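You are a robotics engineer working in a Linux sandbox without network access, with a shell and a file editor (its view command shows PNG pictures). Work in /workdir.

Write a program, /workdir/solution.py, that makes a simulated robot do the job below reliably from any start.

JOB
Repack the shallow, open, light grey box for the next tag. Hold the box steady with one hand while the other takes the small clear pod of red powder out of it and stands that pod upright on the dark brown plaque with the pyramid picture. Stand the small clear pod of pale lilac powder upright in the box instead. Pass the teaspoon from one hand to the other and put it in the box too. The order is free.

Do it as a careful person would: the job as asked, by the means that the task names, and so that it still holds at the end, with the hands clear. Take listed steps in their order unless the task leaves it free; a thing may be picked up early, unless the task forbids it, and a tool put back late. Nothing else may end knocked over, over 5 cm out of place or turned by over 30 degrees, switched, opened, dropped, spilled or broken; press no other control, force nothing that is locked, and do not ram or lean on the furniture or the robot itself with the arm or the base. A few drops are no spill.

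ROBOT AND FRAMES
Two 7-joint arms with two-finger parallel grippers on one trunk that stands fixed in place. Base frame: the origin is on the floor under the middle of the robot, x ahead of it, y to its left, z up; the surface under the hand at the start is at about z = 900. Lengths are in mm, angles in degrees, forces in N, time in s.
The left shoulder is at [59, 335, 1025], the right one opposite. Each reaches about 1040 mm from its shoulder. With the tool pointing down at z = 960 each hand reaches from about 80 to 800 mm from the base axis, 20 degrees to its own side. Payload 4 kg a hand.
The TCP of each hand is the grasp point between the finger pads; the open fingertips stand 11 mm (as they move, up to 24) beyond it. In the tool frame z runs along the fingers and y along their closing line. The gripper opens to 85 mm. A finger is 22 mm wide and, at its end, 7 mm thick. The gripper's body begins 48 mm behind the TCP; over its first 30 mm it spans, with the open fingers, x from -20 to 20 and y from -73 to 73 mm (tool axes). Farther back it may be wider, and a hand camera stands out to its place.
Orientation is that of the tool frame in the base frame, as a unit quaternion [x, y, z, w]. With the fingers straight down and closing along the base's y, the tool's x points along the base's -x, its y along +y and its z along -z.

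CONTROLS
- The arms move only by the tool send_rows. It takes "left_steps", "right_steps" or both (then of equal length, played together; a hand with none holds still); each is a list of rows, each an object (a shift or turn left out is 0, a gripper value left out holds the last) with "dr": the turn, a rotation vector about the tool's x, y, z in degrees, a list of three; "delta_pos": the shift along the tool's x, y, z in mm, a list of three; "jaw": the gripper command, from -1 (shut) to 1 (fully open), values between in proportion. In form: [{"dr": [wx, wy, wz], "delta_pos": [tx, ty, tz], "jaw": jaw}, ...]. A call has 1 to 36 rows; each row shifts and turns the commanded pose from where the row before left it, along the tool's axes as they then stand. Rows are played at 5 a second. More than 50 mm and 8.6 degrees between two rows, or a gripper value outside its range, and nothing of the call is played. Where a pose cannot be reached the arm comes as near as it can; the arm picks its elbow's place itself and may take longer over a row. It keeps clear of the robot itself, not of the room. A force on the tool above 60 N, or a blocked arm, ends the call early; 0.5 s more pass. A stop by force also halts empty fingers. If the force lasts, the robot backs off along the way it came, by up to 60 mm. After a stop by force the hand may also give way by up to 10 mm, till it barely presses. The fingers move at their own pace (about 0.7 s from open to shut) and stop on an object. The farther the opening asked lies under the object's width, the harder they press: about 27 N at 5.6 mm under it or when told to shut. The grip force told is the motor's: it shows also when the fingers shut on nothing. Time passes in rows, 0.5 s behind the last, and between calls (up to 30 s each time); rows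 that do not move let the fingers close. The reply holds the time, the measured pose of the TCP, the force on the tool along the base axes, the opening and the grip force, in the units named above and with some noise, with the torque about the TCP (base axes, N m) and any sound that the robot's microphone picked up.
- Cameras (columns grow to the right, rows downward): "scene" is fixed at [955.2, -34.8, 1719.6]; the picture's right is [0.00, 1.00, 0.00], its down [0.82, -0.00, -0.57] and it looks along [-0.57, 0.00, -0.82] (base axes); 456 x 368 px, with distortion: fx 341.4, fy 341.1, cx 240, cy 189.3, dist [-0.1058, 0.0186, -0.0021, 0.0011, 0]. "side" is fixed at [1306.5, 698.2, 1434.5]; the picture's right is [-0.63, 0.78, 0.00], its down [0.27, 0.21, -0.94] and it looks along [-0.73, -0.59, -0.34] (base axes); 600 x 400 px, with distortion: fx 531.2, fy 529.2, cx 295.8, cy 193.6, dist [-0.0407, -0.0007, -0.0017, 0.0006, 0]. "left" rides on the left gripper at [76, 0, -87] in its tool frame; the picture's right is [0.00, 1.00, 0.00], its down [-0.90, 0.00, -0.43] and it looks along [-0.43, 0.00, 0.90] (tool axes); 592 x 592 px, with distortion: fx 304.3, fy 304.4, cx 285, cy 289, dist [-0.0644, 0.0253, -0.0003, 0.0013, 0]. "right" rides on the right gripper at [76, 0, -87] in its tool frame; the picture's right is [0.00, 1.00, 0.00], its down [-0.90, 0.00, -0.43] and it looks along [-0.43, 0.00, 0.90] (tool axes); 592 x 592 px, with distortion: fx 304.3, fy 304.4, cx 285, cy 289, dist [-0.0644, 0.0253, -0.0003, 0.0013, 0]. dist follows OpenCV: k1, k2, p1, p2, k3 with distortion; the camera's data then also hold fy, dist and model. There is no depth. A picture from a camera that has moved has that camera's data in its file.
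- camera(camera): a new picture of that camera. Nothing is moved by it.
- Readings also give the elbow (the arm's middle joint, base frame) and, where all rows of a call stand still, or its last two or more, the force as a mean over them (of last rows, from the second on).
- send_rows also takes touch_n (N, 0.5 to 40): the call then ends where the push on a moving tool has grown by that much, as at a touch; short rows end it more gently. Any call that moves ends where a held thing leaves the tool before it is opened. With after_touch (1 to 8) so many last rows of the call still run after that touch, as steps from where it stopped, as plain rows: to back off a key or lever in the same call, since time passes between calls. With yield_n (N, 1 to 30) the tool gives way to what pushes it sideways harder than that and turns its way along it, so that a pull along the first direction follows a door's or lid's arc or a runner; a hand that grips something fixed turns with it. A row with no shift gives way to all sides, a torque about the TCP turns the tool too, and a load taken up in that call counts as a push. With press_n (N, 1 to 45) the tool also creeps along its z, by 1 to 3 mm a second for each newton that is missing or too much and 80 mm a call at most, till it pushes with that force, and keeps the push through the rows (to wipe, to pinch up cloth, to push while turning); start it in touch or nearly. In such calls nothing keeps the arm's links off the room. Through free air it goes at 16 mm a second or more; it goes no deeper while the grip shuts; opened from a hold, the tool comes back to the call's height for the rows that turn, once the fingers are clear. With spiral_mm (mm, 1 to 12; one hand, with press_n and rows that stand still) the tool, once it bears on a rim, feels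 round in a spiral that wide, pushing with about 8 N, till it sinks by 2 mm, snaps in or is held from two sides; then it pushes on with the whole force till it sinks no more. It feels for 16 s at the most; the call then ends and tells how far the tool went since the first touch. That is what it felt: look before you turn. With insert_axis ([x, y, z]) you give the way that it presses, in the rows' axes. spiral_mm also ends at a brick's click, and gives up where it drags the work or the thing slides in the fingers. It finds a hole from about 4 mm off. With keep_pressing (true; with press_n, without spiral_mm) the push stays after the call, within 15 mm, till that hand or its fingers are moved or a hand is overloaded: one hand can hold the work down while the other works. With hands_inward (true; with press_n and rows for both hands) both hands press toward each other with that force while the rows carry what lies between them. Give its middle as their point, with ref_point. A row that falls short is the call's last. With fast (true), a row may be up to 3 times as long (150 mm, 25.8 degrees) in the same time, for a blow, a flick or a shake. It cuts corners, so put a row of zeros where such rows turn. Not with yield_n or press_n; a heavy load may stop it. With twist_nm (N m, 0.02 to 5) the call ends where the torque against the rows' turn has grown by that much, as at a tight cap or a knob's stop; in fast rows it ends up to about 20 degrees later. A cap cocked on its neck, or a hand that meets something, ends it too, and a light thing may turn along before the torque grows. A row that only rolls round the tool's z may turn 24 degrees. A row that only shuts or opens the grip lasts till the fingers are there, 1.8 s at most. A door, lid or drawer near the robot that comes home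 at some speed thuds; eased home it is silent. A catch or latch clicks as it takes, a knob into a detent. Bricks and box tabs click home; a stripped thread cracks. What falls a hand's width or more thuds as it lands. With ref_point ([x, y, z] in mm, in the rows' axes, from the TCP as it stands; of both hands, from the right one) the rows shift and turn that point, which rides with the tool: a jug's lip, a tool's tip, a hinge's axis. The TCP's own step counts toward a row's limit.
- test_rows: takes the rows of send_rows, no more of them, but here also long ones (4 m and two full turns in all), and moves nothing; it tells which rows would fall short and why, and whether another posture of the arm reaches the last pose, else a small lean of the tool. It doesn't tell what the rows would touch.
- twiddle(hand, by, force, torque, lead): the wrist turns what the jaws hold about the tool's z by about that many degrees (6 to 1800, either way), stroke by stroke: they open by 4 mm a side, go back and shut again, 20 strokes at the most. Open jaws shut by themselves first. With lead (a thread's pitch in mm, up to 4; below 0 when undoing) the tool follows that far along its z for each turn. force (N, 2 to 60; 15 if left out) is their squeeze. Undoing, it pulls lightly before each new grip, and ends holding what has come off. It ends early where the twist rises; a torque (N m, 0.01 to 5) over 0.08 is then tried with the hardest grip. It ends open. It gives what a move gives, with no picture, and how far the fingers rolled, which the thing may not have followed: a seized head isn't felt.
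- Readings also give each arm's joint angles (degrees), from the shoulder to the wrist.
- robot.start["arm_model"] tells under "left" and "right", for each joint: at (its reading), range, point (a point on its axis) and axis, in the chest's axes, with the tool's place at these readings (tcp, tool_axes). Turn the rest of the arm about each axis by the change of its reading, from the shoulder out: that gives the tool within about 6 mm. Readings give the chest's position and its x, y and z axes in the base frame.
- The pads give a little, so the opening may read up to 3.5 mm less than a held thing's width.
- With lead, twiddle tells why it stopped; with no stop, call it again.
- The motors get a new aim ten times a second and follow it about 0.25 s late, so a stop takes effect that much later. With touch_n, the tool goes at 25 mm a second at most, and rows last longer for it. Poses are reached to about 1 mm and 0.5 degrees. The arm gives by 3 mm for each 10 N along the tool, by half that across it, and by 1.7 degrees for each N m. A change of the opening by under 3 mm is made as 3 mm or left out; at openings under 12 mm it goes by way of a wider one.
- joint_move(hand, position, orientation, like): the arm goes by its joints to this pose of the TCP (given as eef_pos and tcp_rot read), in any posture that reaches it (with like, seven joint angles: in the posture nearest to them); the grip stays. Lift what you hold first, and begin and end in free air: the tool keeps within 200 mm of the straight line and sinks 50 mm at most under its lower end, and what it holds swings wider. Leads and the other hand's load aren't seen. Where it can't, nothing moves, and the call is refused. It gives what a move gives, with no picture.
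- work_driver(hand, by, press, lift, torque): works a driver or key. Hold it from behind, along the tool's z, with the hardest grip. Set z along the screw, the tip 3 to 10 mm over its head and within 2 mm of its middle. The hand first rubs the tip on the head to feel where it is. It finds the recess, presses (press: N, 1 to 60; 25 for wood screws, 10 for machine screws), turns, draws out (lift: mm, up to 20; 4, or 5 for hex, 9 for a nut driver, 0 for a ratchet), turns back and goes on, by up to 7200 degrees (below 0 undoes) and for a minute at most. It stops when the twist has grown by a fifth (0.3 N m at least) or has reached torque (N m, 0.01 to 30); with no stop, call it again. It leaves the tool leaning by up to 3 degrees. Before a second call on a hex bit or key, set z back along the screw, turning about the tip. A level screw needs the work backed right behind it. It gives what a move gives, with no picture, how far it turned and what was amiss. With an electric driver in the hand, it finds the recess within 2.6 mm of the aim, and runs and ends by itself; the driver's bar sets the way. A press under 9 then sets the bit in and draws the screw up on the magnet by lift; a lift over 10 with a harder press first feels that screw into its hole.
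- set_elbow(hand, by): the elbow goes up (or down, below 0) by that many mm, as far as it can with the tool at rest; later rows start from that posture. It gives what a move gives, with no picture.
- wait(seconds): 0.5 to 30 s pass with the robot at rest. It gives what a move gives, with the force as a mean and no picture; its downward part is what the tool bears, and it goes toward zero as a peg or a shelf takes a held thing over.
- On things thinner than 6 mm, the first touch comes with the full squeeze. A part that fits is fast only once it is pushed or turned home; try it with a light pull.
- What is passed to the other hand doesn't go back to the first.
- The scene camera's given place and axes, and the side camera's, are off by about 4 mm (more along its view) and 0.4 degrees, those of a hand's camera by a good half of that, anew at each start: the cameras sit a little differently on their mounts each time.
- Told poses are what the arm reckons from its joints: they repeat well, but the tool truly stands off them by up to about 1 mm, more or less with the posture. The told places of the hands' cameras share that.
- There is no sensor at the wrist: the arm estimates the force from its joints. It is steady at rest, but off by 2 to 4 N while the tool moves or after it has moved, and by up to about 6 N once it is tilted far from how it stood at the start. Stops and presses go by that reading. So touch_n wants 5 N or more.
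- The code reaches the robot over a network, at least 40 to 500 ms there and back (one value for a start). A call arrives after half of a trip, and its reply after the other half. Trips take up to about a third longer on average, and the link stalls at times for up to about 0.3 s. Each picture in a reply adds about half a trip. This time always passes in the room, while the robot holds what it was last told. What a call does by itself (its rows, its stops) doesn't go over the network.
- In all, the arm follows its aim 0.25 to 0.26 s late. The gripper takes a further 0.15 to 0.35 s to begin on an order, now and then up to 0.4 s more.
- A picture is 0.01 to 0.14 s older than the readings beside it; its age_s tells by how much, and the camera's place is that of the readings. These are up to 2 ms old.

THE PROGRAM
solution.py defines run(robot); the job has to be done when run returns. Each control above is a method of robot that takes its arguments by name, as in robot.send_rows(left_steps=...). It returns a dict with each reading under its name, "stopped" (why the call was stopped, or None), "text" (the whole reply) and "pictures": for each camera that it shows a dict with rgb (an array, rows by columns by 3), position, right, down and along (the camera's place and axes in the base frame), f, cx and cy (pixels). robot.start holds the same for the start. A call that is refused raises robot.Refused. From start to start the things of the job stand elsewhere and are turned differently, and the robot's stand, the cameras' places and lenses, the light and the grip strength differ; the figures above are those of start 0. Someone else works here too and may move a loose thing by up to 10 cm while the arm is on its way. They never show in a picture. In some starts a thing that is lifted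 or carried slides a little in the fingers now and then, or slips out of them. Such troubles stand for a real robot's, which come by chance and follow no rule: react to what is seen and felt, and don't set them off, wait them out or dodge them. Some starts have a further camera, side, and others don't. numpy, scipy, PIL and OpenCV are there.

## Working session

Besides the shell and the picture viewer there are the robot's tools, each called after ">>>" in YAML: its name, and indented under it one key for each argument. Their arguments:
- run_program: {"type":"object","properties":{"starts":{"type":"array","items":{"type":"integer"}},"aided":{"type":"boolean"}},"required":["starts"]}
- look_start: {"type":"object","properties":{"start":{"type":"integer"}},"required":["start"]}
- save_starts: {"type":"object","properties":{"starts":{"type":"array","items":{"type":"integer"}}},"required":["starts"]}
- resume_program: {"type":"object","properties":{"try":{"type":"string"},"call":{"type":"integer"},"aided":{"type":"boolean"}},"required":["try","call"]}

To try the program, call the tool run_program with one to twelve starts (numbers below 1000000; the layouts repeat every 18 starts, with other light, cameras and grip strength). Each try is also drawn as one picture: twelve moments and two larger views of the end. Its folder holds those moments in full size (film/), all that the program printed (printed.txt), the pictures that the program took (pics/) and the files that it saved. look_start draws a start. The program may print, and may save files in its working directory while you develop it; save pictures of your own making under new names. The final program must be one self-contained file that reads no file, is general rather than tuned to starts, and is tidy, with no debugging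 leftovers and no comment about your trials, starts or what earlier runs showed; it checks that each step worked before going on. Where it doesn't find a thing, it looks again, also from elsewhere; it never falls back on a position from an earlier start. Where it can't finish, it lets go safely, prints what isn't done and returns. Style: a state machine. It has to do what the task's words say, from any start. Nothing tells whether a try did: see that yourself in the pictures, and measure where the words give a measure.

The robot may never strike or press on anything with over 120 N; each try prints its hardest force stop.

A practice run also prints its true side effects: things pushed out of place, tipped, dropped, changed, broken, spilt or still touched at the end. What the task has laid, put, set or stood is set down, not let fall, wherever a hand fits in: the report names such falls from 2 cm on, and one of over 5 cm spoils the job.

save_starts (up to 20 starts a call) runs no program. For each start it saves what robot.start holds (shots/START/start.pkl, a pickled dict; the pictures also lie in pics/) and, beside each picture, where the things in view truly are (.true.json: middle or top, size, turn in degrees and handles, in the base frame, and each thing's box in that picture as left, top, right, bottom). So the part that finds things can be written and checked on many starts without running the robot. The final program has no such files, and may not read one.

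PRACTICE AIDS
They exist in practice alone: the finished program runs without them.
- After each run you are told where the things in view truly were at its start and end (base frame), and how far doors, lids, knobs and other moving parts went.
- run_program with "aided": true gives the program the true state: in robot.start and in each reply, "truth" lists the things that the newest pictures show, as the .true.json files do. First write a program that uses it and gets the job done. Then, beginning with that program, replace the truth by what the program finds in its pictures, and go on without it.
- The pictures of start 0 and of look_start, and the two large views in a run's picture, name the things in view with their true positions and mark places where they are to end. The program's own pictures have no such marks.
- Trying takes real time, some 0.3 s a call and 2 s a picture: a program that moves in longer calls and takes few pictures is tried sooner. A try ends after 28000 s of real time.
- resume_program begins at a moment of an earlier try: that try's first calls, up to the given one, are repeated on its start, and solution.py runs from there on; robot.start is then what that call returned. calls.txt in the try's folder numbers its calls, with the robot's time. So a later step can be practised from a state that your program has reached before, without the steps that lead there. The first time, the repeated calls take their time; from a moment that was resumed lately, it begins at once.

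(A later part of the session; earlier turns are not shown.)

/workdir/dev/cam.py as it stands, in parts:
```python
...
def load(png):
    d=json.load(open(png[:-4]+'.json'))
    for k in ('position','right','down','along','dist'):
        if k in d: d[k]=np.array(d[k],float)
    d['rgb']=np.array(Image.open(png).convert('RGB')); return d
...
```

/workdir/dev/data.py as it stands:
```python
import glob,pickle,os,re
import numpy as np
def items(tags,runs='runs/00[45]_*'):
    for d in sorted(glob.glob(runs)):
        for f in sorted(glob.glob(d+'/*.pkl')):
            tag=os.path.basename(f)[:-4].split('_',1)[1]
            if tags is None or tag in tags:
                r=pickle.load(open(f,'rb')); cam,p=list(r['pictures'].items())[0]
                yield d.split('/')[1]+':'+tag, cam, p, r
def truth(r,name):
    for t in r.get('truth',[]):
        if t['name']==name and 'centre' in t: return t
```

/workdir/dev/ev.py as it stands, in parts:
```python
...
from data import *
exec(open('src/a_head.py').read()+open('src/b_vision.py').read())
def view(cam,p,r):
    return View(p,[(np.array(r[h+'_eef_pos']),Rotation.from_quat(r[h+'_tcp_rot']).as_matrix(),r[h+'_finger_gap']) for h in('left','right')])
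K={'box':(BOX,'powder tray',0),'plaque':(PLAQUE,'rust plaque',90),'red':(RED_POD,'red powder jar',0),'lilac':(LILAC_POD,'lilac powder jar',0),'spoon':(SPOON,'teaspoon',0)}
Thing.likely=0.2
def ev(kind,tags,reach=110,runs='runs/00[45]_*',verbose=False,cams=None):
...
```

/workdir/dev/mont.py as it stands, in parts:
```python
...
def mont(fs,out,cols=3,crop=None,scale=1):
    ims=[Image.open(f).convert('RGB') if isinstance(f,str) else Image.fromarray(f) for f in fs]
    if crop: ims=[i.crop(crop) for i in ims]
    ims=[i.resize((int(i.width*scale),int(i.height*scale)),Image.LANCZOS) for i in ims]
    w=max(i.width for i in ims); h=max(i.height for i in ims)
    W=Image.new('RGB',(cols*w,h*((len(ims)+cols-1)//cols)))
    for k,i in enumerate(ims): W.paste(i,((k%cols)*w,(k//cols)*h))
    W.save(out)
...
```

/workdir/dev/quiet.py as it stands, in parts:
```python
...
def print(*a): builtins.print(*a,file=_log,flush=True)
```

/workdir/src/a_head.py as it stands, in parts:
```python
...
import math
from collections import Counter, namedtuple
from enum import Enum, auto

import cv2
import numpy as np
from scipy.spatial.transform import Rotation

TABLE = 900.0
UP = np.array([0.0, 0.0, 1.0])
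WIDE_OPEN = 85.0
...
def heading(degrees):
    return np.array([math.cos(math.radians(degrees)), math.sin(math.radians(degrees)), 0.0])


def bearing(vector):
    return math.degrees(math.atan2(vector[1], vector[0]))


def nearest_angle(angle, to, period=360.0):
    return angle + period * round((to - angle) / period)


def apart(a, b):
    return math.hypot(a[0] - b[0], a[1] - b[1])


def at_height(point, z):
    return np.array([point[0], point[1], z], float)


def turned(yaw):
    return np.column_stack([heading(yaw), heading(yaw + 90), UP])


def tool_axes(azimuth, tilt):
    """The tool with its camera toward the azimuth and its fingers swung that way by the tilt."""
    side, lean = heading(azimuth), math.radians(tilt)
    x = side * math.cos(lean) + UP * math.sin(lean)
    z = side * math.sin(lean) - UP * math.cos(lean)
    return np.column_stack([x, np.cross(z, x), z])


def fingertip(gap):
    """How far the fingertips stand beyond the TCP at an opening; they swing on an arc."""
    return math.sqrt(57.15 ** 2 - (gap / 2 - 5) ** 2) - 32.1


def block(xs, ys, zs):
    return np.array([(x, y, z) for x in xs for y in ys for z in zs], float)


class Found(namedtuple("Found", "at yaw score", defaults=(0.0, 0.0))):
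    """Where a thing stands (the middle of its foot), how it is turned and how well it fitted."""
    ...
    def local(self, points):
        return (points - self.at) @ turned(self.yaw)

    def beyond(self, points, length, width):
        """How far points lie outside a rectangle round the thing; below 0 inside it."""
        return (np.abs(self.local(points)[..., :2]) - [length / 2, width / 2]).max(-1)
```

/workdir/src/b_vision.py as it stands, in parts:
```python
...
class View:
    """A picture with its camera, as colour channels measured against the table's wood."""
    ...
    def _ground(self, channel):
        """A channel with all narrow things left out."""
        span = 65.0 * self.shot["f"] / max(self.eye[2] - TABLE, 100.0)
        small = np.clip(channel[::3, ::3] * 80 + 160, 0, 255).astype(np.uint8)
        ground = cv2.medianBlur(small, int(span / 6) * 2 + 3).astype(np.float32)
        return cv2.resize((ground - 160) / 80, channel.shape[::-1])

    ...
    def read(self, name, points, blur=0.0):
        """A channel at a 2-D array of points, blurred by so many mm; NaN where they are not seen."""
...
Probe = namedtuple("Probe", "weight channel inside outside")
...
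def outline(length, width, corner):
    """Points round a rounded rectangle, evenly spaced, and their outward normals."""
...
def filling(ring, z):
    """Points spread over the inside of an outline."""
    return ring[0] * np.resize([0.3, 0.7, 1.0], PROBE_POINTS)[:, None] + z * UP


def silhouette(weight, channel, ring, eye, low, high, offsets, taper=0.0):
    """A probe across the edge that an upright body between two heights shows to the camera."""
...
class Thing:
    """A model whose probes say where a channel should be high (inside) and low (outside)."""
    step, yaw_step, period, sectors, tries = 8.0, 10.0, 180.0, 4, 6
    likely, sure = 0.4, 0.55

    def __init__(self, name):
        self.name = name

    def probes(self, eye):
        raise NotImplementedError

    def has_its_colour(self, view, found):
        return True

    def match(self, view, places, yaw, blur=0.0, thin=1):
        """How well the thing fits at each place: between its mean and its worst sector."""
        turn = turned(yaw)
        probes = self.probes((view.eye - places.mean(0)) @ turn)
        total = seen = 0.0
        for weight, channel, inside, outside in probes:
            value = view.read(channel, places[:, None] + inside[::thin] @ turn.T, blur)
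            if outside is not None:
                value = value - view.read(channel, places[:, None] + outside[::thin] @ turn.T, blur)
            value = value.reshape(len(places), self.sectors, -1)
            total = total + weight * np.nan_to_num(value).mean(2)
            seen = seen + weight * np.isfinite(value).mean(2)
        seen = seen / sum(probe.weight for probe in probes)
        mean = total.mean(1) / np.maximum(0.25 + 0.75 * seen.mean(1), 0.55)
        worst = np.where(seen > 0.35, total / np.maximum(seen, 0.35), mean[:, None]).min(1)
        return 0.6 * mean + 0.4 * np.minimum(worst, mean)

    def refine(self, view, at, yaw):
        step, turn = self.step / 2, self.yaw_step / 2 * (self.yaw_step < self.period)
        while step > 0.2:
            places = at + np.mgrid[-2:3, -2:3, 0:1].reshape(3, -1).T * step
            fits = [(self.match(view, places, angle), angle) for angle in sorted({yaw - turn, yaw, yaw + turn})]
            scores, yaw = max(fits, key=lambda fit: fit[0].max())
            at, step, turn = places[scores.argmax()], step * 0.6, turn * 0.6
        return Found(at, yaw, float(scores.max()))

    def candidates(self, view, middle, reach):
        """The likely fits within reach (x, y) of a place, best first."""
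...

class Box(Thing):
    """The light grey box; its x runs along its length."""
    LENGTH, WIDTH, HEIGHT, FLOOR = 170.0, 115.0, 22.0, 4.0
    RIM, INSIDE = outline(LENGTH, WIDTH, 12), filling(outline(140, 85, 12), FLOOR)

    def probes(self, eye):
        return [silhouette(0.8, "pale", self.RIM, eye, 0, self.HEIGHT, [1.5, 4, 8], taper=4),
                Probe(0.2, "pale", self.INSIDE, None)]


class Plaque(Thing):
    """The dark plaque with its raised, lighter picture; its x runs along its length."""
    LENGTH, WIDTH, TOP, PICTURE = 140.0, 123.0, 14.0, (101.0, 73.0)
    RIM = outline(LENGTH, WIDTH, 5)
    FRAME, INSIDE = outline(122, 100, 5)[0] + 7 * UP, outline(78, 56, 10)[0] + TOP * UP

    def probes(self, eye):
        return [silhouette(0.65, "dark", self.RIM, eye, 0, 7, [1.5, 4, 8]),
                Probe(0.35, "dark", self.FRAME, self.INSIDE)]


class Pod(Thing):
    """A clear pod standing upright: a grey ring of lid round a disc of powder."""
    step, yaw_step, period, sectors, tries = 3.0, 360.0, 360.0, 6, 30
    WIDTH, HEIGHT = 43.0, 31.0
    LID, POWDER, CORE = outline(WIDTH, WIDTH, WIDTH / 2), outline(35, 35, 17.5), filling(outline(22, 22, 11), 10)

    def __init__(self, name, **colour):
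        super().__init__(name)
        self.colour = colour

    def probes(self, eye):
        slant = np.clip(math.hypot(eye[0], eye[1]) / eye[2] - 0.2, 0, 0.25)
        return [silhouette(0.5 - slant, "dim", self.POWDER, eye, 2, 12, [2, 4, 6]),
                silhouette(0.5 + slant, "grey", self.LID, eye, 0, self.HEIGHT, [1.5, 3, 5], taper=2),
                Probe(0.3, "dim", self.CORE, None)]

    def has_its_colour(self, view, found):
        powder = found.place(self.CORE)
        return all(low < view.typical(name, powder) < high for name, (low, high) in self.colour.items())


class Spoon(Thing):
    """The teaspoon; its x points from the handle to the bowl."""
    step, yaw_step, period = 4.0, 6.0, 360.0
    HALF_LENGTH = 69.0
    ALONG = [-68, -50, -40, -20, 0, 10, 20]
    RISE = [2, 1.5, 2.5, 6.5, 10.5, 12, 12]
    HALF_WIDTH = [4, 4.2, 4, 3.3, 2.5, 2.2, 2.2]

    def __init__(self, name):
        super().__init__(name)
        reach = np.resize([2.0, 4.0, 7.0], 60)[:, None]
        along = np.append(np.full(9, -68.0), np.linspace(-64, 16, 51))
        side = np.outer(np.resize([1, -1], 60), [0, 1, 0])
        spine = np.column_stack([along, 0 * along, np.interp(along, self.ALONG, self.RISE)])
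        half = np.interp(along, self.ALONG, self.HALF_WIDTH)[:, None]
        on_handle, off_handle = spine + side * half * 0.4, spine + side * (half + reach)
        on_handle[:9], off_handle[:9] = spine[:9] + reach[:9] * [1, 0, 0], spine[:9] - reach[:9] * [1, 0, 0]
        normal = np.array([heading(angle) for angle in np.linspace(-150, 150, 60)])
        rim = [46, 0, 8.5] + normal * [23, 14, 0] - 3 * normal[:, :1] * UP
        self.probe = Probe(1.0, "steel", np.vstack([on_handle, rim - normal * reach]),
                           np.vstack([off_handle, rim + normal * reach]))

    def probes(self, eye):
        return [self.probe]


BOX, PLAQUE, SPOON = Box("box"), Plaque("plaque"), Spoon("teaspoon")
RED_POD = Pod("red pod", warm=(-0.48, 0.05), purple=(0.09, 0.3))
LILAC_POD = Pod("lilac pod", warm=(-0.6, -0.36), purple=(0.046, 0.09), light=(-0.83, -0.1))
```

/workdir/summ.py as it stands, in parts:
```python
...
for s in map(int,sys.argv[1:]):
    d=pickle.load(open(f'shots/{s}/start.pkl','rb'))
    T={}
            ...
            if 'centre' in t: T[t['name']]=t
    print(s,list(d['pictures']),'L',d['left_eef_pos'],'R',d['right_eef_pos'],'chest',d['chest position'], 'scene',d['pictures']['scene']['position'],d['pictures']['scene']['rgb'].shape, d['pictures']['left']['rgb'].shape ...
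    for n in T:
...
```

View /workdir/pics/maskv.png

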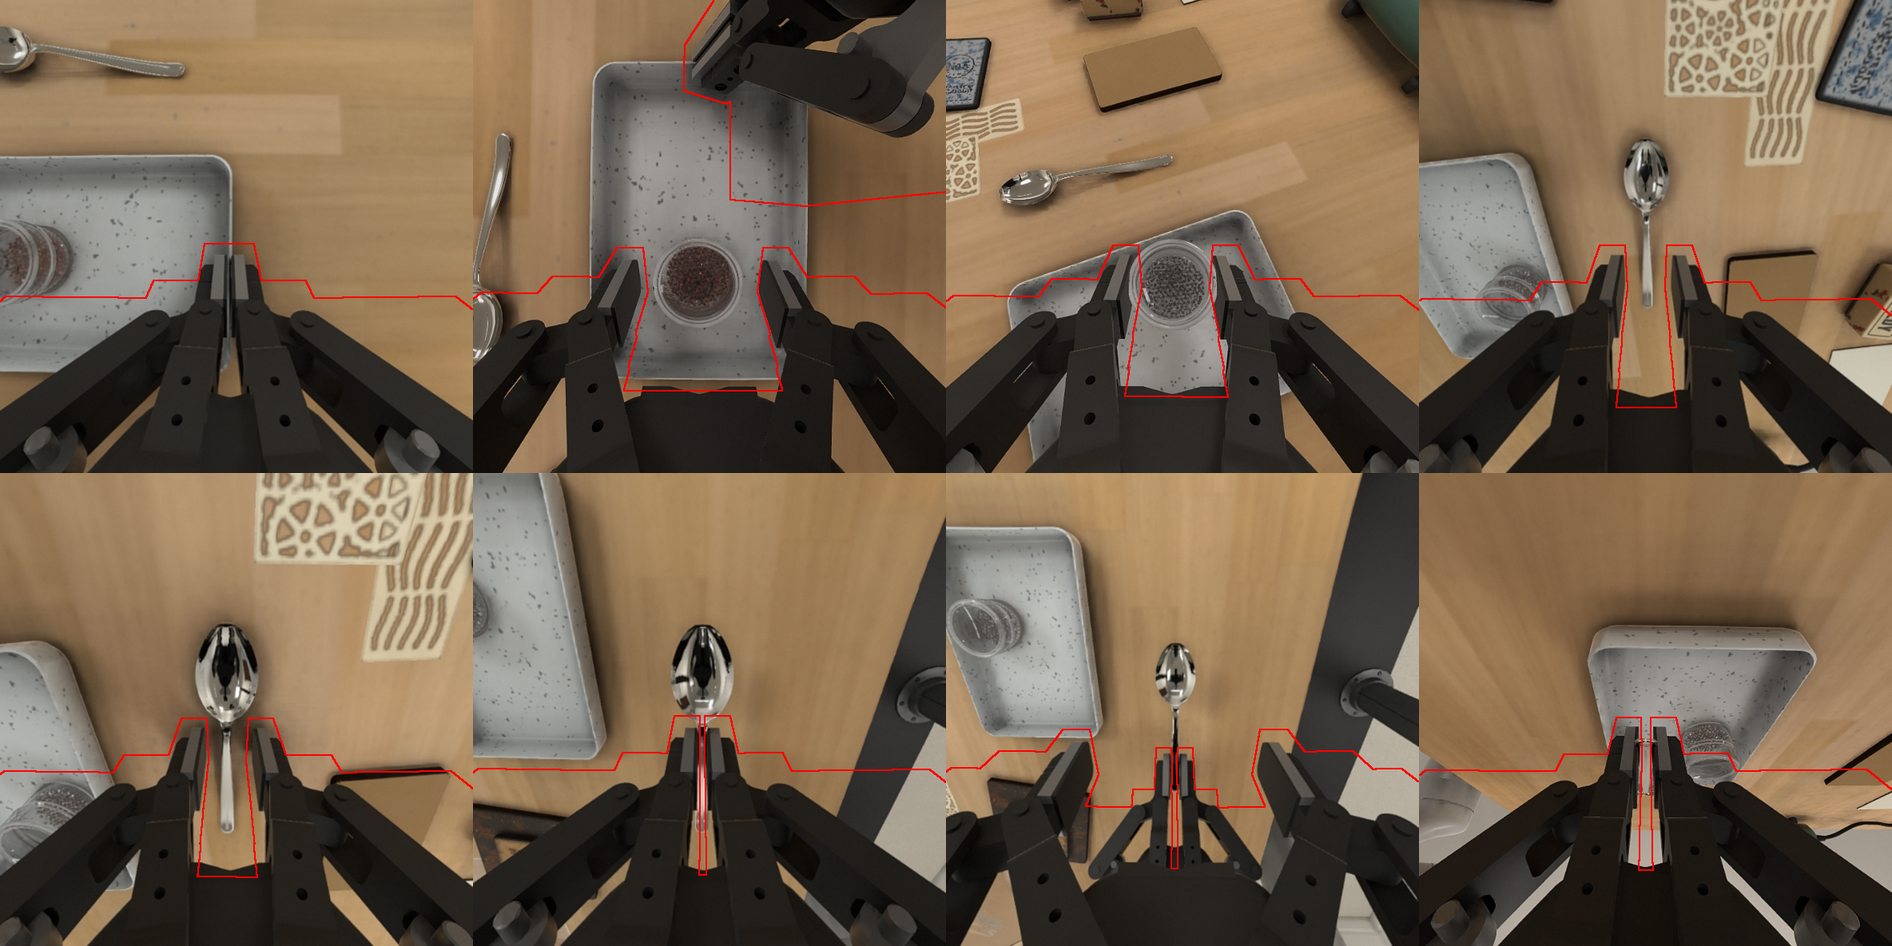

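```bash
cd /workdir && python3 - <<'E'
import pickle
print({tuple(pickle.load(open(f'shots/{s}/start.pkl','rb'))['chest position']) for s in range(18)})
s=open('src/a_head.py').read()
s=s.replace('''    def beyond(self, points, length, width):
        """How far points lie outside a rectangle round the thing; below 0 inside it."""
        return (np.abs(self.local(points)[..., :2]) - [length / 2, width / 2]).max(-1)
''','''    def beyond(self, points, size):
        """How far points lie outside a rectangle round the thing; below 0 inside it."""
        return (np.abs(self.local(points)[..., :2]) - np.divide(size, 2)).max(-1)
''')
s=s.replace("from collections import Counter, namedtuple\n","from collections import Counter, namedtuple\nfrom contextlib import suppress\n").replace("from enum import Enum, auto\n","from enum import Enum, auto\nfrom itertools import product\n")
s=s.replace("from scipy.spatial.transform import Rotation\n","from scipy.ndimage import distance_transform_edt\nfrom scipy.spatial.transform import Rotation\n")
open('src/a_head.py','w').write(s)

s=open('src/b_vision.py').read()
s=s.replace('''        small = np.clip(channel[::3, ::3] * 80 + 160, 0, 255).astype(np.uint8)
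''','''        nearest_seen = distance_transform_edt(self.hidden[::3, ::3], return_distances=False, return_indices=True)
        small = np.clip(channel[::3, ::3][tuple(nearest_seen)] * 80 + 160, 0, 255).astype(np.uint8)
''')
s=s.replace("        return Found(at, yaw, float(scores.max()))","        return Found(at, nearest_angle(yaw, 0, self.period), float(scores.max()))")
a=s.index('class Box(Thing):'); b=s.index('class Pod(Thing):')
s=s[:a]+'''class Box(Thing):
    """The light grey box; its y runs along its length."""
    size, height, grip = (115.0, 170.0), 22.0, (1.2, 7.0)
    FLOOR, INSIDE = 4.0, (104.0, 159.0)
    RIM, BOTTOM = outline(*size, 12), filling(outline(85, 140, 12), FLOOR)

    def probes(self, eye):
        return [silhouette(0.8, "pale", self.RIM, eye, 0, self.height, [1.5, 4, 8], taper=4),
                Probe(0.2, "pale", self.BOTTOM, None)]


class Plaque(Thing):
    """The dark plaque with its raised, lighter picture; its y runs along its length."""
    size, height = (123.0, 140.0), 14.0
    LEDGE, PICTURE = 7.0, (73.0, 101.0)
    RIM = outline(*size, 5)
    ON_LEDGE, ON_PICTURE = outline(100, 122, 5)[0] + LEDGE * UP, outline(56, 78, 10)[0] + height * UP

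    def probes(self, eye):
        return [silhouette(0.65, "dark", self.RIM, eye, 0, self.LEDGE, [1.5, 4, 8]),
                Probe(0.35, "dark", self.ON_LEDGE, self.ON_PICTURE)]


'''+s[b:]
s=s.replace('''    WIDTH, HEIGHT = 43.0, 31.0
    LID, POWDER, CORE = outline(WIDTH, WIDTH, WIDTH / 2), outline(35, 35, 17.5), filling(outline(22, 22, 11), 10)
''','''    size, height, grip = (43.0, 43.0), 31.0, (38.0, 47.0)
    LID, POWDER, CORE = outline(*size, 21.5), outline(35, 35, 17.5), filling(outline(22, 22, 11), 10)
''').replace('self.LID, eye, 0, self.HEIGHT','self.LID, eye, 0, self.height')
s=s.replace("    HALF_LENGTH = 69.0\n","    size, height, grip = (138.0, 29.0), 14.0, (2.5, 12.0)\n    likely, sure = 0.45, 0.6\n")
s=s.replace("    likely, sure = 0.4, 0.55\n","    likely, sure = 0.4, 0.52\n")
s=s.replace('''RED_POD = Pod(''','''ANY_POD = Pod("pod")
RED_POD = Pod(''')
open('src/b_vision.py','w').write(s)
s=open('dev/ev.py').read()
s=s.replace("'powder tray',0)","'powder tray',90)").replace("'rust plaque',90)","'rust plaque',0)").replace("Thing.likely=0.2","Thing.likely=Spoon.likely=0.2")
open('dev/ev.py','w').write(s)
E
cat > src/c_arm.py <<'E'
# ---------------------------------------------------------------- moving

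class Setback(Exception):
    """A step went wrong in a way that a fresh look and another try may mend."""


class OutOfReach(Setback):
    pass


class NotFound(Setback):
    pass


class Grasp(namedtuple("Grasp", "at azimuth tilt opening")):
    """A pose of the tool with the opening that its fingers come with."""

    @classmethod
    def around(cls, point, depth, width, azimuth, tilt, opening):
        """The grasp whose fingertips, once shut to the width, reach past a point by the depth."""
        return cls(point + tool_axes(azimuth, tilt)[:, 2] * (depth - fingertip(width)), azimuth, tilt, opening)

    def hull(self):
        """Points on the fingers, their links and the front of the gripper's body."""
        inner, tip = self.opening / 2, fingertip(self.opening)
        half = np.vstack([block((-11, 0, 11), (inner, inner + 8), tip - np.arange(0, 26, 5)),
                          block((-15, 0, 15), (inner, inner + 22), [tip - 32]),
                          block((-20, 20), (0, 36, 73), [-48])])
        return self.at + np.vstack([half, half * [1, -1, 1]]) @ tool_axes(self.azimuth, self.tilt).T


Load = namedtuple("Load", "thing foot turn tilt")


class Arm:
    """One arm. Its load tells where the held thing's foot lies in the tool and how it is turned."""
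    WRIST, REACH = 309.5, 715.0
    CLEAR, INSPECT, SURVEY = TABLE + 100, TABLE + 130, TABLE + 260
    SHUT = 1.2

    def __init__(self, robot, readings, name):
        self.robot, self.readings, self.name = robot, readings, name
        self.side = 1 if name == "left" else -1
        self.shoulder = np.array(readings["chest position"]) + [59, 335 * self.side, 0]
        self.load = None

    @property
    def position(self):
        return np.array(self.readings[self.name + "_eef_pos"], float)

    @property
    def axes(self):
        return Rotation.from_quat(self.readings[self.name + "_tcp_rot"]).as_matrix()

    @property
    def gap(self):
        return self.readings[self.name + "_finger_gap"]

    @property
    def azimuth(self):
        """Counted through whole turns, as the last joint has wound them."""
        wound = self.facing(self.position) - self.side * self.readings[self.name + "_joint angles"][6]
        return nearest_angle(bearing(self.axes[:, 1]) + 90, wound)

    @property
    def tilt(self):
        x = self.axes[:, 0]
        return math.degrees(math.atan2(x[2], x @ heading(self.azimuth)))

    def facing(self, point):
        return bearing(point - self.shoulder)

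    def tilt_to_reach(self, point, azimuth, least):
        for tilt in range(least, 52, 2):
            wrist = point - self.WRIST * tool_axes(azimuth, tilt)[:, 2]
            if np.linalg.norm(wrist - self.shoulder) < self.REACH:
                return tilt
        return 52

    def unfold(self):
        """Takes the posture, elbow up and wrist unwound, that all later moves begin from."""
        self.readings.update(self.robot.joint_move(
            hand=self.name, position=[330.0, 230.0 * self.side, self.SURVEY],
            orientation=Rotation.from_matrix(tool_axes(0, 20)).as_quat().tolist(),
            like=[15 * self.side, -10, 0, 105, 0, 60, 0]))

    def _send(self, rows, **options):
        reply = self.robot.send_rows(**{self.name + "_steps": rows}, **options)
        self.readings.update(reply)
        return reply["stopped"]

    def _rows(self, goal, azimuth, tilt, pace):
        axes, way = self.axes, goal - self.position
        begin = np.array([self.azimuth, self.tilt])
        change = np.array([azimuth, tilt]) - begin
        askew = Rotation.from_matrix(tool_axes(*begin).T @ axes).as_rotvec()
        turn = np.linalg.norm(change) + math.degrees(np.linalg.norm(askew))
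        count = max(1, math.ceil(np.linalg.norm(way) / pace), math.ceil(turn / 8.3))
        rows = []
        for part in np.arange(1, count + 1) / count:
            then = tool_axes(*(begin + change * part)) @ Rotation.from_rotvec(askew * (1 - part)).as_matrix()
            rows.append({"delta_pos": (axes.T @ way / count).tolist(),
                         "dr": np.degrees(Rotation.from_matrix(axes.T @ then).as_rotvec()).tolist()})
            axes = then
        return rows

    def move(self, goal, azimuth=None, tilt=None, pace=45.0, opening=None):
        """Goes straight to a pose, by so many mm a row; what is left out stays as it is."""
        azimuth = self.azimuth if azimuth is None else azimuth
        tilt = self.tilt if tilt is None else tilt
        for leg in range(4):
            off, askew = np.linalg.norm(goal - self.position), math.hypot(azimuth - self.azimuth, tilt - self.tilt)
            if off < (2.5 if leg else 1.0) and askew < 1.5:
                return
            rows = self._rows(goal, azimuth, tilt, pace)[:36]
            if opening is not None:
                rows[0]["jaw"] = 2 * opening / WIDE_OPEN - 1
            stopped = self._send(rows)
            if stopped:
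                raise Setback(stopped)
            self.check_load()
        if np.linalg.norm(goal - self.position) > 5 or abs(azimuth - self.azimuth) > 10:
            raise OutOfReach(f"the {self.name} hand cannot reach {goal.round()}")

    def feel(self, goal, azimuth, tilt, pace=5.0, force=6.0):
        """Goes gently toward a pose until something is touched; tells how much of the way is left."""
        for _ in range(4):
            before = self.position
            stopped = self._send(self._rows(goal, azimuth, tilt, pace)[:36], touch_n=force)
            self.check_load()
            left = np.linalg.norm(goal - self.position)
            if left < 3 or (stopped and np.linalg.norm(self.position - before) < 3):
                break
        return left

    def set_fingers(self, opening):
        if abs(self.gap - opening) > 1.5:
            self._send([{"jaw": 2 * opening / WIDE_OPEN - 1}])

    def check_load(self):
        if self.load and self.gap < self.SHUT:
            raise Setback(f"the {self.load.thing.name} has left the {self.name} hand")

    def take_on(self, thing, found):
        foot = self.axes.T @ (found.at - self.position) * [1, 0, 1]
        self.load = Load(thing, foot, nearest_angle(0, found.yaw - self.azimuth, 180), self.tilt)

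    def carried(self):
        return Found(self.position + self.axes @ self.load.foot, self.azimuth + self.load.turn)

    def position_for(self, foot, azimuth, tilt):
        """Where the tool must be for the load's foot to come to a point."""
        return foot - tool_axes(azimuth, tilt) @ self.load.foot

    def carry(self, foot, azimuth):
        """Takes the load to a point, lifting it first where that lies higher."""
        goal = self.position_for(foot, azimuth, self.load.tilt)
        if self.position[2] < goal[2] - 4:
            self.move(at_height(self.position, goal[2]), pace=15)
        self.move(goal, azimuth, self.load.tilt, pace=25)

    def release(self, opening):
        self.load = None
        self.set_fingers(opening)
        self.withdraw()

    def withdraw(self):
        """Draws back along the fingers until they are over all things on the table."""
        along, low = self.axes[:, 2], self.CLEAR - self.position[2]
        if low > 3:
            self.move(self.position + along * low / min(along[2], -0.5), pace=25)

    def travel(self, goal, azimuth, tilt, opening):
        if self.load:
            self.move(at_height(self.position, max(self.position[2], self.CLEAR)), pace=15)
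            self.move(goal, azimuth, tilt, pace=25)
        else:
            self.withdraw()
            self.move(goal, azimuth, tilt, opening=opening)
            self.set_fingers(opening)

    def hover(self, grasp, opening):
        self.travel(at_height(grasp.at, self.CLEAR), grasp.azimuth, grasp.tilt, opening)

    def overlook(self, spot, height):
        goal = at_height(spot, height) - [60, 0, 0]
        self.travel(goal, 0, self.tilt_to_reach(goal, 0, 20), WIDE_OPEN)

    def park(self):
        self.travel(np.array([380.0, 400.0 * self.side, self.SURVEY]), 0, 20, WIDE_OPEN)


E
cat > src/d_job.py <<'E'
# ---------------------------------------------------------------- finding and taking

class Table:
    """What is known of the things on the table, and the ways to look for them."""
    LOOKOUTS = [(390, 230), (800, 110), (520, -60), (660, 380)]
    MIDDLE, HALF = np.array([600.0, 0.0, TABLE]), (360, 540)

    def __init__(self, robot, arms):
        self.robot, self.arms = robot, arms
        self.known = {}
        self.last_view = None

    def look(self, camera):
        shot = self.robot.camera(camera=camera)["pictures"][camera]
        self.last_view = View(shot, [(arm.position, arm.axes, arm.gap) for arm in self.arms])
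        return self.last_view

    def in_box(self, point):
        return BOX in self.known and self.known[BOX].beyond(point, BOX.size) < 0

    def ground(self, point):
        """The point under another one on which a small thing would stand."""
        plaque, rise = self.known.get(PLAQUE), 0.0
        if self.in_box(point):
            rise = BOX.FLOOR
        elif plaque and plaque.beyond(point, PLAQUE.PICTURE) < 0:
            rise = PLAQUE.height
        elif plaque and plaque.beyond(point, PLAQUE.size) < 0:
            rise = PLAQUE.LEDGE
        return at_height(point, TABLE + rise)

    def footing(self, thing, point):
        return at_height(point, TABLE) if thing in (BOX, PLAQUE) else self.ground(point)

    def sightings(self, thing, view, near, reach):
        fits = thing.candidates(view, self.footing(thing, near), reach)
        return [fit._replace(at=self.footing(thing, fit.at)) for fit in fits]

    def guesses(self, thing, arm):
        """Places where the thing may be: its last one, then what is seen from more and more sides."""
        last = self.known.get(thing)
        spots = [np.array([x, y * arm.side, TABLE]) for x, y in self.LOOKOUTS]
        if last:
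            yield last
            spots.insert(0, last.at)
        if last and arm.load:
            yield from self.sightings(thing, self.look("scene"), last.at, 130)[:1]
            for angle in arm.azimuth + np.array([180, 90, -90, 0]):
                yield last._replace(at=last.at + 90 * heading(angle))
        for spot in spots:
            with suppress(OutOfReach):
                arm.overlook(spot, arm.SURVEY)
            yield from self.sightings(thing, self.look(arm.name), spot + [90, 0, 0], (230, 300))[:3]
        yield from self.sightings(thing, self.look("scene"), self.MIDDLE, self.HALF)[:3]

    def locate(self, thing, arm, stand_over):
        """Finds the thing, and confirms it from the pose that stand_over takes for it."""
        for guess in self.guesses(thing, arm):
            for _ in range(4):
                try:
                    stand_over(guess)
                except OutOfReach:
                    break
                fits = self.sightings(thing, self.look(arm.name), guess.at, 125)
                if not fits:
                    break
                if thing.same(fits[0], guess, 12):
                    if fits[0].score < thing.sure:
                        break
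                    self.known[thing] = fits[0]
                    return fits[0]
                guess = fits[0]
        raise NotFound(f"the {thing.name} was not found")

    def inspect(self, thing, arm):
        return self.locate(thing, arm, lambda guess: arm.overlook(guess.at, arm.INSPECT))

    def obstacles(self, thing, found):
        """The solid things beside one that is to be taken, each with its place."""
        others = [(other, place) for other, place in self.known.items()
                  if other not in (thing, BOX) and place.beyond(found.at, other.size) > 0]
        pods = self.sightings(ANY_POD, self.last_view, found.at, 90)
        return others + [(ANY_POD, pod) for pod in pods if apart(pod.at, found.at) > 40 and pod.score > ANY_POD.sure]

    def room(self, grasp, obstacles):
        """The least distance that the gripper keeps from the box's walls and other things."""
        hull, gaps = grasp.hull(), [20.0]
        for thing, place in obstacles:
            gaps.extend(place.beyond(hull[hull[:, 2] < place.at[2] + thing.height + 2], thing.size))
        box, low = self.known[BOX], hull[hull[:, 2] < TABLE + BOX.height + 2]
        gaps.extend(-box.beyond(low, BOX.INSIDE) if self.in_box(grasp.at) else box.beyond(low, BOX.size))
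        return min(gaps)

    def roomiest(self, grasps, thing, found):
        """The first of the grasps that has room enough, or else the one with the most."""
        obstacles = self.obstacles(thing, found)
        return max(grasps, key=lambda grasp: min(self.room(grasp, obstacles), 4.0))


def box_grasp(box):
    """A pinch on the box's right wall, leaning back to leave room for the other hand."""
    wall = box.place((-9, 0.5 - BOX.size[1] / 2, BOX.height))
    return Grasp.around(wall, 11.0, 3.0, box.yaw, 30, 30.0)


def pod_grasps(arm, pod, azimuth, least_tilt):
    """Grasps of a pod, the better ones first; the last ones take only its lid, over any wall."""
    for (height, least), opening, turn in product([(22, least_tilt), (35, 6)], (64.0, 54.0),
                                                  (0, 25, -25, 50, -50, 75, -75, 90)):
        point = pod.at + height * UP
        tilt = arm.tilt_to_reach(point, azimuth + turn, least)
        yield Grasp.around(point, 12.0, Pod.size[0], azimuth + turn, tilt, opening)


def spoon_grasps(spoon, azimuth, places):
    """Grasps from straight above at the given places along the spoon, the better ones first."""
    for (opening, aside), along in product([(26.0, 0), (20.0, 0), (20.0, 4), (20.0, -4)], places):
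        yield Grasp.around(spoon.place((along, aside, 2)), 0.0, 6.0, azimuth, 0, opening)


# ---------------------------------------------------------------- the job

class State(Enum):
    UNFOLD = auto()
    CHOOSE = auto()
    FIND_PLAQUE = auto()
    HOLD_BOX = auto()
    TAKE_RED = auto()
    STAND_RED = auto()
    CHECK_RED = auto()
    TAKE_LILAC = auto()
    STAND_LILAC = auto()
    CHECK_LILAC = auto()
    TAKE_SPOON = auto()
    PASS_SPOON = auto()
    RETAKE_SPOON = auto()
    CARRY_SPOON = auto()
    LAY_SPOON = auto()
    CHECK_SPOON = auto()
    FINISH = auto()


Part = namedtuple("Part", "thing first check aim")
PARTS = [Part(RED_POD, State.FIND_PLAQUE, State.CHECK_RED, "stand the red pod on the plaque"),
         Part(LILAC_POD, State.TAKE_LILAC, State.CHECK_LILAC, "stand the lilac pod in the box"),
         Part(SPOON, State.TAKE_SPOON, State.CHECK_SPOON, "pass the teaspoon over and put it in the box")]


class Job:
    """The state machine. Each state is a method that gives the next one or raises a Setback."""
    SETBACKS = 8
    POD_SEAT, SPOON_LANE = (22, -20, BOX.FLOOR), (-27, 0, BOX.FLOOR)
    POD_HEIGHT, SPOON_HEIGHT = TABLE + 33, TABLE + 46
    HANDS_APART = 52.0

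    def __init__(self, robot):
        readings = dict(robot.start)
        self.left, self.right = self.arms = [Arm(robot, readings, name) for name in ("left", "right")]
        self.table = Table(robot, self.arms)
        self.troubles = (Setback, robot.Refused)
        self.part, self.setbacks = None, Counter()
        self.placed, self.confirmed, self.given_up = set(), set(), set()

    def run(self):
        state = State.UNFOLD
        while state is not State.FINISH:
            try:
                state = getattr(self, state.name.lower())()
            except self.troubles as trouble:
                print(f"{state.name}: {trouble}")
                state = self.after_setback(state, trouble)
        self.finish()

    def after_setback(self, state, trouble):
        """Frees the empty hands; the state is then tried again, unless its part has had too many."""
        for arm in self.arms:
            if arm.load and arm.gap < arm.SHUT:
                self.note_where_left(arm)
                arm.load = None
            if not arm.load:
                with suppress(*self.troubles):
                    arm.withdraw()
        self.setbacks[self.part] += self.SETBACKS // 2 if isinstance(trouble, NotFound) else 1
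        if self.setbacks[self.part] < self.SETBACKS:
            return state
        self.given_up.add(self.part)
        self.let_go()
        return State.CHOOSE

    def note_where_left(self, arm):
        thing, place = arm.load.thing, arm.carried()
        self.table.known[thing] = place._replace(at=self.table.footing(thing, place.at))

    def let_go(self):
        """Sets down whatever is held, where it is, and takes both hands out of the way."""
        for arm in self.arms:
            with suppress(*self.troubles):
                if arm.load and arm.load.thing is not BOX:
                    self.note_where_left(arm)
                    goal = arm.position_for(self.table.known[arm.load.thing].at, arm.azimuth, arm.tilt)
                    arm.feel(goal, arm.azimuth, arm.tilt)
            with suppress(*self.troubles):
                if arm.load:
                    arm.release(min(arm.gap + 18, WIDE_OPEN))
                arm.park()

    def finish(self):
        self.let_go()
        for part in PARTS:
            if part not in self.confirmed:
                print(f"Not done: {part.aim}.")

    def take(self, thing, arm, plan, look_opening=None):
        """Finds the thing, goes down round it, sees that it is still there and shuts on it."""
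        def stand_over(guess):
            grasp = plan(guess)
            arm.hover(grasp, look_opening or grasp.opening)

        found = self.table.locate(thing, arm, stand_over)
        grasp = plan(found)
        self.confirmed.clear()
        arm.hover(grasp, grasp.opening)
        arm.move(grasp.at + 36 * UP, grasp.azimuth, grasp.tilt)
        if arm.feel(grasp.at, grasp.azimuth, grasp.tilt) > 9:
            raise Setback(f"the fingers met something over the {thing.name}")
        seen = thing.refine(self.table.look(arm.name), found.at, found.yaw)
        if seen.score < thing.likely or not thing.same(seen, found, 8):
            raise Setback(f"the {thing.name} is no longer between the fingers")
        arm.set_fingers(0)
        if not thing.grip[0] < arm.gap < thing.grip[1]:
            arm.set_fingers(grasp.opening)
            raise Setback(f"the fingers did not shut on the {thing.name}")
        arm.take_on(thing, found)

    def stand(self, support, seat, azimuth):
        """Carries the pod low over the support, looks at that once more and sets the pod on its seat."""
        arm = self.left

        def stand_over(guess):
            arm.carry(at_height(guess.place(seat), self.POD_HEIGHT), azimuth(guess))

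        found = self.table.locate(support, arm, stand_over)
        stand_over(found)
        goal = arm.position_for(found.place(seat) - 2 * UP, azimuth(found), arm.load.tilt)
        if arm.feel(goal, azimuth(found), arm.load.tilt, pace=2.0, force=5.0) > 17:
            raise Setback(f"the {arm.load.thing.name} met something over the {support.name}")
        self.note_where_left(arm)
        arm.release(62.0)

    def verdict(self, holds, remedy):
        if holds:
            self.placed.add(self.part)
            self.confirmed.add(self.part)
            return State.CHOOSE
        print(f"The {self.part.thing.name} is not in its place.")
        self.setbacks[self.part] += 1
        if self.setbacks[self.part] < self.SETBACKS:
            return remedy
        self.given_up.add(self.part)
        return State.CHOOSE

    def unfold(self):
        for arm in self.arms:
            arm.unfold()
        return State.CHOOSE

    def choose(self):
        """Goes to the first part that is open; then each is seen once more to have stayed so."""
        if self.right.load:
            self.right.release(30.0)
        parts = [part for part in PARTS if part not in self.given_up]
        steps = [(part, part.first) for part in parts if part not in self.placed]
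        steps += [(part, part.check) for part in reversed(parts) if part not in self.confirmed]
        if not steps:
            return State.FINISH
        self.part, state = steps[0]
        return state

    def find_plaque(self):
        self.table.inspect(PLAQUE, self.left)
        return State.HOLD_BOX

    def hold_box(self):
        self.take(BOX, self.right, box_grasp, WIDE_OPEN)
        return State.TAKE_RED

    def take_red(self):
        if not self.right.load:
            return State.HOLD_BOX
        box = self.table.known[BOX]

        def plan(pod):
            lean = int(np.interp(apart(pod.at, self.right.position), (60, 105), (50, 25)))
            return self.table.roomiest(pod_grasps(self.left, pod, box.yaw - 90, lean), RED_POD, pod)

        self.table.known.setdefault(RED_POD, Found(box.place((0, BOX.size[1] / 5, BOX.FLOOR))))
        self.take(RED_POD, self.left, plan)
        return State.STAND_RED

    def stand_red(self):
        if not self.left.load:
            return State.TAKE_RED
        self.stand(PLAQUE, (0, 0, PLAQUE.height), lambda plaque: -90.0)
        return State.CHECK_RED

    def check_red(self):
        pod = self.table.inspect(RED_POD, self.left)
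        plaque = self.table.inspect(PLAQUE, self.left)
        return self.verdict(plaque.beyond(pod.at, PLAQUE.PICTURE) < -12, State.TAKE_RED)

    def take_lilac(self):
        def plan(pod):
            azimuth = max(self.left.facing(pod.at), -20.0)
            return self.table.roomiest(pod_grasps(self.left, pod, azimuth, 38), LILAC_POD, pod)

        self.right.park()
        if BOX not in self.table.known:
            self.table.inspect(BOX, self.left)
        self.take(LILAC_POD, self.left, plan)
        return State.STAND_LILAC

    def stand_lilac(self):
        if not self.left.load:
            return State.TAKE_LILAC
        self.stand(BOX, self.POD_SEAT, lambda box: box.yaw - 20)
        return State.CHECK_LILAC

    def check_lilac(self):
        pod = self.table.inspect(LILAC_POD, self.left)
        box = self.table.inspect(BOX, self.left)
        inside = box.beyond(pod.at, BOX.INSIDE) < -15
        leaves_room = PARTS[-1] in self.placed or box.local(pod.at)[0] > self.POD_SEAT[0] - 10
        return self.verdict(inside and leaves_room, State.TAKE_LILAC)

    def take_spoon(self):
        def plan(spoon):
            azimuth = nearest_angle(spoon.yaw, self.right.facing(spoon.at))
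            return self.table.roomiest(spoon_grasps(spoon, azimuth, (6, -2)), SPOON, spoon)

        self.left.park()
        if BOX not in self.table.known:
            self.table.inspect(BOX, self.right)
        self.take(SPOON, self.right, plan, WIDE_OPEN)
        self.draw_toward_box(self.right)
        return State.PASS_SPOON

    def draw_toward_box(self, arm):
        """Brings the spoon away from its neighbours before it is turned."""
        foot = at_height(arm.carried().at, self.SPOON_HEIGHT)
        way = at_height(self.table.known[BOX].place(self.SPOON_LANE), self.SPOON_HEIGHT) - foot
        arm.carry(foot + way * 100 / max(np.linalg.norm(way), 100), arm.azimuth)

    def over_lane(self, arm, azimuth):
        """Brings the spoon over its lane in the box, as the arm's own camera sees that."""
        def stand_over(box):
            arm.carry(at_height(box.place(self.SPOON_LANE), self.SPOON_HEIGHT), box.yaw + azimuth)

        self.table.locate(BOX, arm, stand_over)

    def pass_spoon(self):
        """The right hand holds the spoon by its neck over the box; the left takes the handle's end."""
        giver, taker = self.right, self.left
        if not giver.load:
            return State.CARRY_SPOON if taker.load else State.TAKE_SPOON
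        self.over_lane(giver, -90.0)
        spoon = giver.carried()
        handle = at_height(giver.position - self.HANDS_APART * heading(spoon.yaw), spoon.at[2] + 1.5)
        for sag in (0, 9):
            grasp = Grasp.around(handle - sag * UP, 12.0, 9.0, spoon.yaw + 180, -34, 30.0)
            taker.travel(grasp.at - 60 * tool_axes(grasp.azimuth, grasp.tilt)[:, 2], grasp.azimuth, grasp.tilt, 30.0)
            giver.check_load()
            if taker.feel(grasp.at, grasp.azimuth, grasp.tilt) > 6:
                raise Setback("the left hand met something on its way to the teaspoon")
            taker.set_fingers(0)
            if SPOON.grip[0] < taker.gap < SPOON.grip[1]:
                break
            taker.set_fingers(grasp.opening)
        else:
            raise Setback("the left hand missed the teaspoon's handle")
        taker.take_on(SPOON, spoon)
        giver.release(30.0)
        taker.check_load()
        self.passed = True
        self.sight_in_hand(giver, taker)
        giver.park()
        return State.LAY_SPOON

    def sight_in_hand(self, watcher, holder):
        """Measures the held spoon and the box in one picture, so that its errors are common to both."""
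        spoon = holder.carried()
        watcher.travel(at_height(spoon.at, watcher.position[2] + 60), watcher.azimuth, 0, WIDE_OPEN)
        view = self.table.look(watcher.name)
        spoons = [fit for fit in SPOON.candidates(view, spoon.at, 25) if SPOON.same(fit, spoon, 25)]
        boxes = self.table.sightings(BOX, view, self.table.known[BOX].at, 125)
        if not boxes:
            raise Setback("the box is not under the teaspoon")
        self.table.known[BOX] = boxes[0]
        if spoons:
            holder.load = holder.load._replace(foot=holder.axes.T @ (spoons[0].at - holder.position))

    def retake_spoon(self):
        def plan(spoon):
            azimuth = nearest_angle(spoon.yaw, self.left.facing(spoon.at) + 45, 180)
            return self.table.roomiest(spoon_grasps(spoon, azimuth, (6, -10, -25, -40)), SPOON, spoon)

        self.right.park()
        self.take(SPOON, self.left, plan, WIDE_OPEN)
        self.draw_toward_box(self.left)
        return State.CARRY_SPOON

    def carry_spoon(self):
        if not self.left.load:
            return State.CHECK_SPOON
        self.right.park()
        self.over_lane(self.left, nearest_angle(90, self.left.azimuth, 180))
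        return State.LAY_SPOON

    def lay_spoon(self):
        """Lowers the spoon until it, or nearly a fingertip, is on the box's floor."""
        arm, box = self.left, self.table.known[BOX]
        if not arm.load:
            return State.CHECK_SPOON
        azimuth, tilt = nearest_angle(box.yaw + 90, arm.azimuth, 180), max(arm.load.tilt, -25)
        lane = box.place(self.SPOON_LANE)
        pose = Grasp(arm.position_for(lane, azimuth, tilt), azimuth, tilt, arm.gap)
        goal = pose.at + (lane[2] + 1.5 - pose.hull()[:, 2].min()) * UP
        arm.move(goal + 36 * UP, azimuth, tilt, pace=15)
        if arm.feel(goal, azimuth, tilt, pace=2.5, force=5.0) > 10:
            raise Setback("the teaspoon met something over the box")
        self.note_where_left(arm)
        arm.release(24.0)
        return State.CHECK_SPOON

    def check_spoon(self):
        self.right.park()
        spoon = self.table.inspect(SPOON, self.left)
        box = self.table.inspect(BOX, self.left)
        ends = spoon.place([(-SPOON.size[0] / 2, 0, 0), (SPOON.size[0] / 2, 0, 0)])
        return self.verdict(box.beyond(ends, BOX.size).max() < -2, State.RETAKE_SPOON)


def run(robot):
    Job(robot).run()
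E
python3 - <<'E'
s=open('/workdir/src/b_vision.py').read()
s=s.replace('''    def match(self, view, places, yaw''','''    def same(self, one, other, within):
        """Whether two poses agree within so many mm and degrees."""
        turn = nearest_angle(one.yaw - other.yaw, 0, self.period) if self.yaw_step < self.period else 0
        return apart(one.at, other.at) < within and abs(turn) < within

    def match(self, view, places, yaw''')
open('/workdir/src/b_vision.py','w').write(s)
E
python3 dev/ev.py s
```

```text
{(0.1, -0.2, 1024.8), (-0.0, 0.1, 1024.7), (-0.0, -0.0, 1024.8), (0.1, 0.2, 1024.9), (0.2, 0.1, 1024.8), (0.0, 0.1, 1024.6), (-0.1, -0.1, 1024.8), (0.0, -0.1, 1024.9), (0.2, -0.1, 1024.9), (0.1, 0.1, 1024.6), (-0.1, 0.1, 1024.9), (0.2, 0.2, 1024.8), (0.1, -0.1, 1024.7), (0.1, -0.0, 1024.7), (0.1, -0.0, 1024.8)}
spoon  survey  ['right'] n=14 mean [ 0.  -0.5  0.2] sd [2.6 1.8 0.5] max [5.9 3.1 0.8] score 0.90..0.97 rival 0.61  1.0s 
spoon  survey  ['scene'] n=11 mean [-3.1 -1.7  0.1] sd [6.1 4.7 1.1] max [12.2  9.4  1.8] score 0.30..0.90 rival 0.57  1.2s MISS [('22', 0.42), ('29', 0.42), ('32', 0.4)]
spoon  sp       n=14 mean [ 0.5 -0.6  0.2] sd [1.9 1.5 0.5] max [3.9 4.8 1. ] score 0.96..1.00 rival 0.56  0.3s 
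spoon  spover   n=14 mean [ 0.5 -0.3  0.3] sd [1.8 1.8 0.4] max [3.3 3.9 0.8] score 0.92..1.00 rival 0.59  0.4s 
spoon  spat     n=14 mean [ 1.4 -0.3 -0.6] sd [4.6 3.9 6. ] max [11.8  9.9 14.4] score 0.44..0.99 rival 0.63  0.4s 
spoon  spup     n=14 mean [ 0.2  0.2 -1.3] sd [2.9 2.2 2.9] max [6.8 4.  5.4] score 0.74..0.81 rival 0.67  0.4s 
spoon  sppass   n=13 mean [-3.1 -1.2  3.2] sd [3.5 1.6 4.4] max [ 7.8  4.2 11.1] score 0.70..0.80 rival 0.64  0.4s MISS [('26', 0)]
spoon  passed   n=13 mean [ 0.4 -1.1 -0.8] sd [1.5 1.9 1. ] max [4.  4.7 1.9] score 0.82..0.90 rival 0.46  0.4s MISS [('26', 0.23)]
spoon  end      n=14 mean [0.6 0.5 0.3] sd [2.2 1.7 0.9] max [5.8 3.  2.2] score 0.70..0.79 rival 0.49  0.3s 
```

```bash
cd /workdir && cat > dev/spv.py <<'E'
import sys; sys.path[:0]=['dev']
from ev import *; from mont import mont
def g(a,lo,hi): return np.dstack([np.clip((a-lo)/(hi-lo)*255,0,255).astype(np.uint8)]*3)
R=[[],[]]
for n,c,p,r in items(['spat']):
    v=view(c,p,r); t=truth(r,'teaspoon'); at=np.array(t['centre'][:2]+[900.])
    f=SPOON.refine(v,at,t['yaw']); print(n,round(f.score,2),(f.at-at).round(1),round(f.yaw-t['yaw'],1))
    s=(slice(160,520),slice(225,345))
    im=g(v.channels['steel'],0,1); im[v.hidden]=im[v.hidden]//2+np.array([80,0,0],np.uint8)
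    R[0].append(p['rgb'][s]); R[1].append(im[s])
mont(R[0]+R[1],'pics/spv.png',14)
E
python3 dev/spv.py
```

```text
004_start18:spat 0.99 [1.  0.5 0. ] 0.4
004_start19:spat 0.99 [-0.4 -2.5  0. ] 0.0
004_start20:spat 0.96 [ 2.3 -1.8  0. ] 0.8
004_start21:spat 0.96 [-1.9  0.3  0. ] 0.3
004_start22:spat 0.95 [-2.   0.4  0. ] -0.6
004_start23:spat 0.98 [ 2.7 -0.8  0. ] -0.3
005_start25:spat 0.97 [ 3.1 -0.5  0. ] -0.4
005_start26:spat 0.45 [ 1.7 -2.1  0. ] 2.3
005_start27:spat 0.98 [ 2.4 -1.1  0. ] 0.8
005_start28:spat 0.97 [ 0.5 -2.4  0. ] 0.0
005_start29:spat 0.94 [-2.   0.1  0. ] -0.6
005_start30:spat 0.99 [-0.3 -1.2  0. ] 0.0
005_start31:spat 0.92 [0.3 1.8 0. ] 0.4
005_start32:spat 0.98 [-1.7  2.   0. ] 1.4
```

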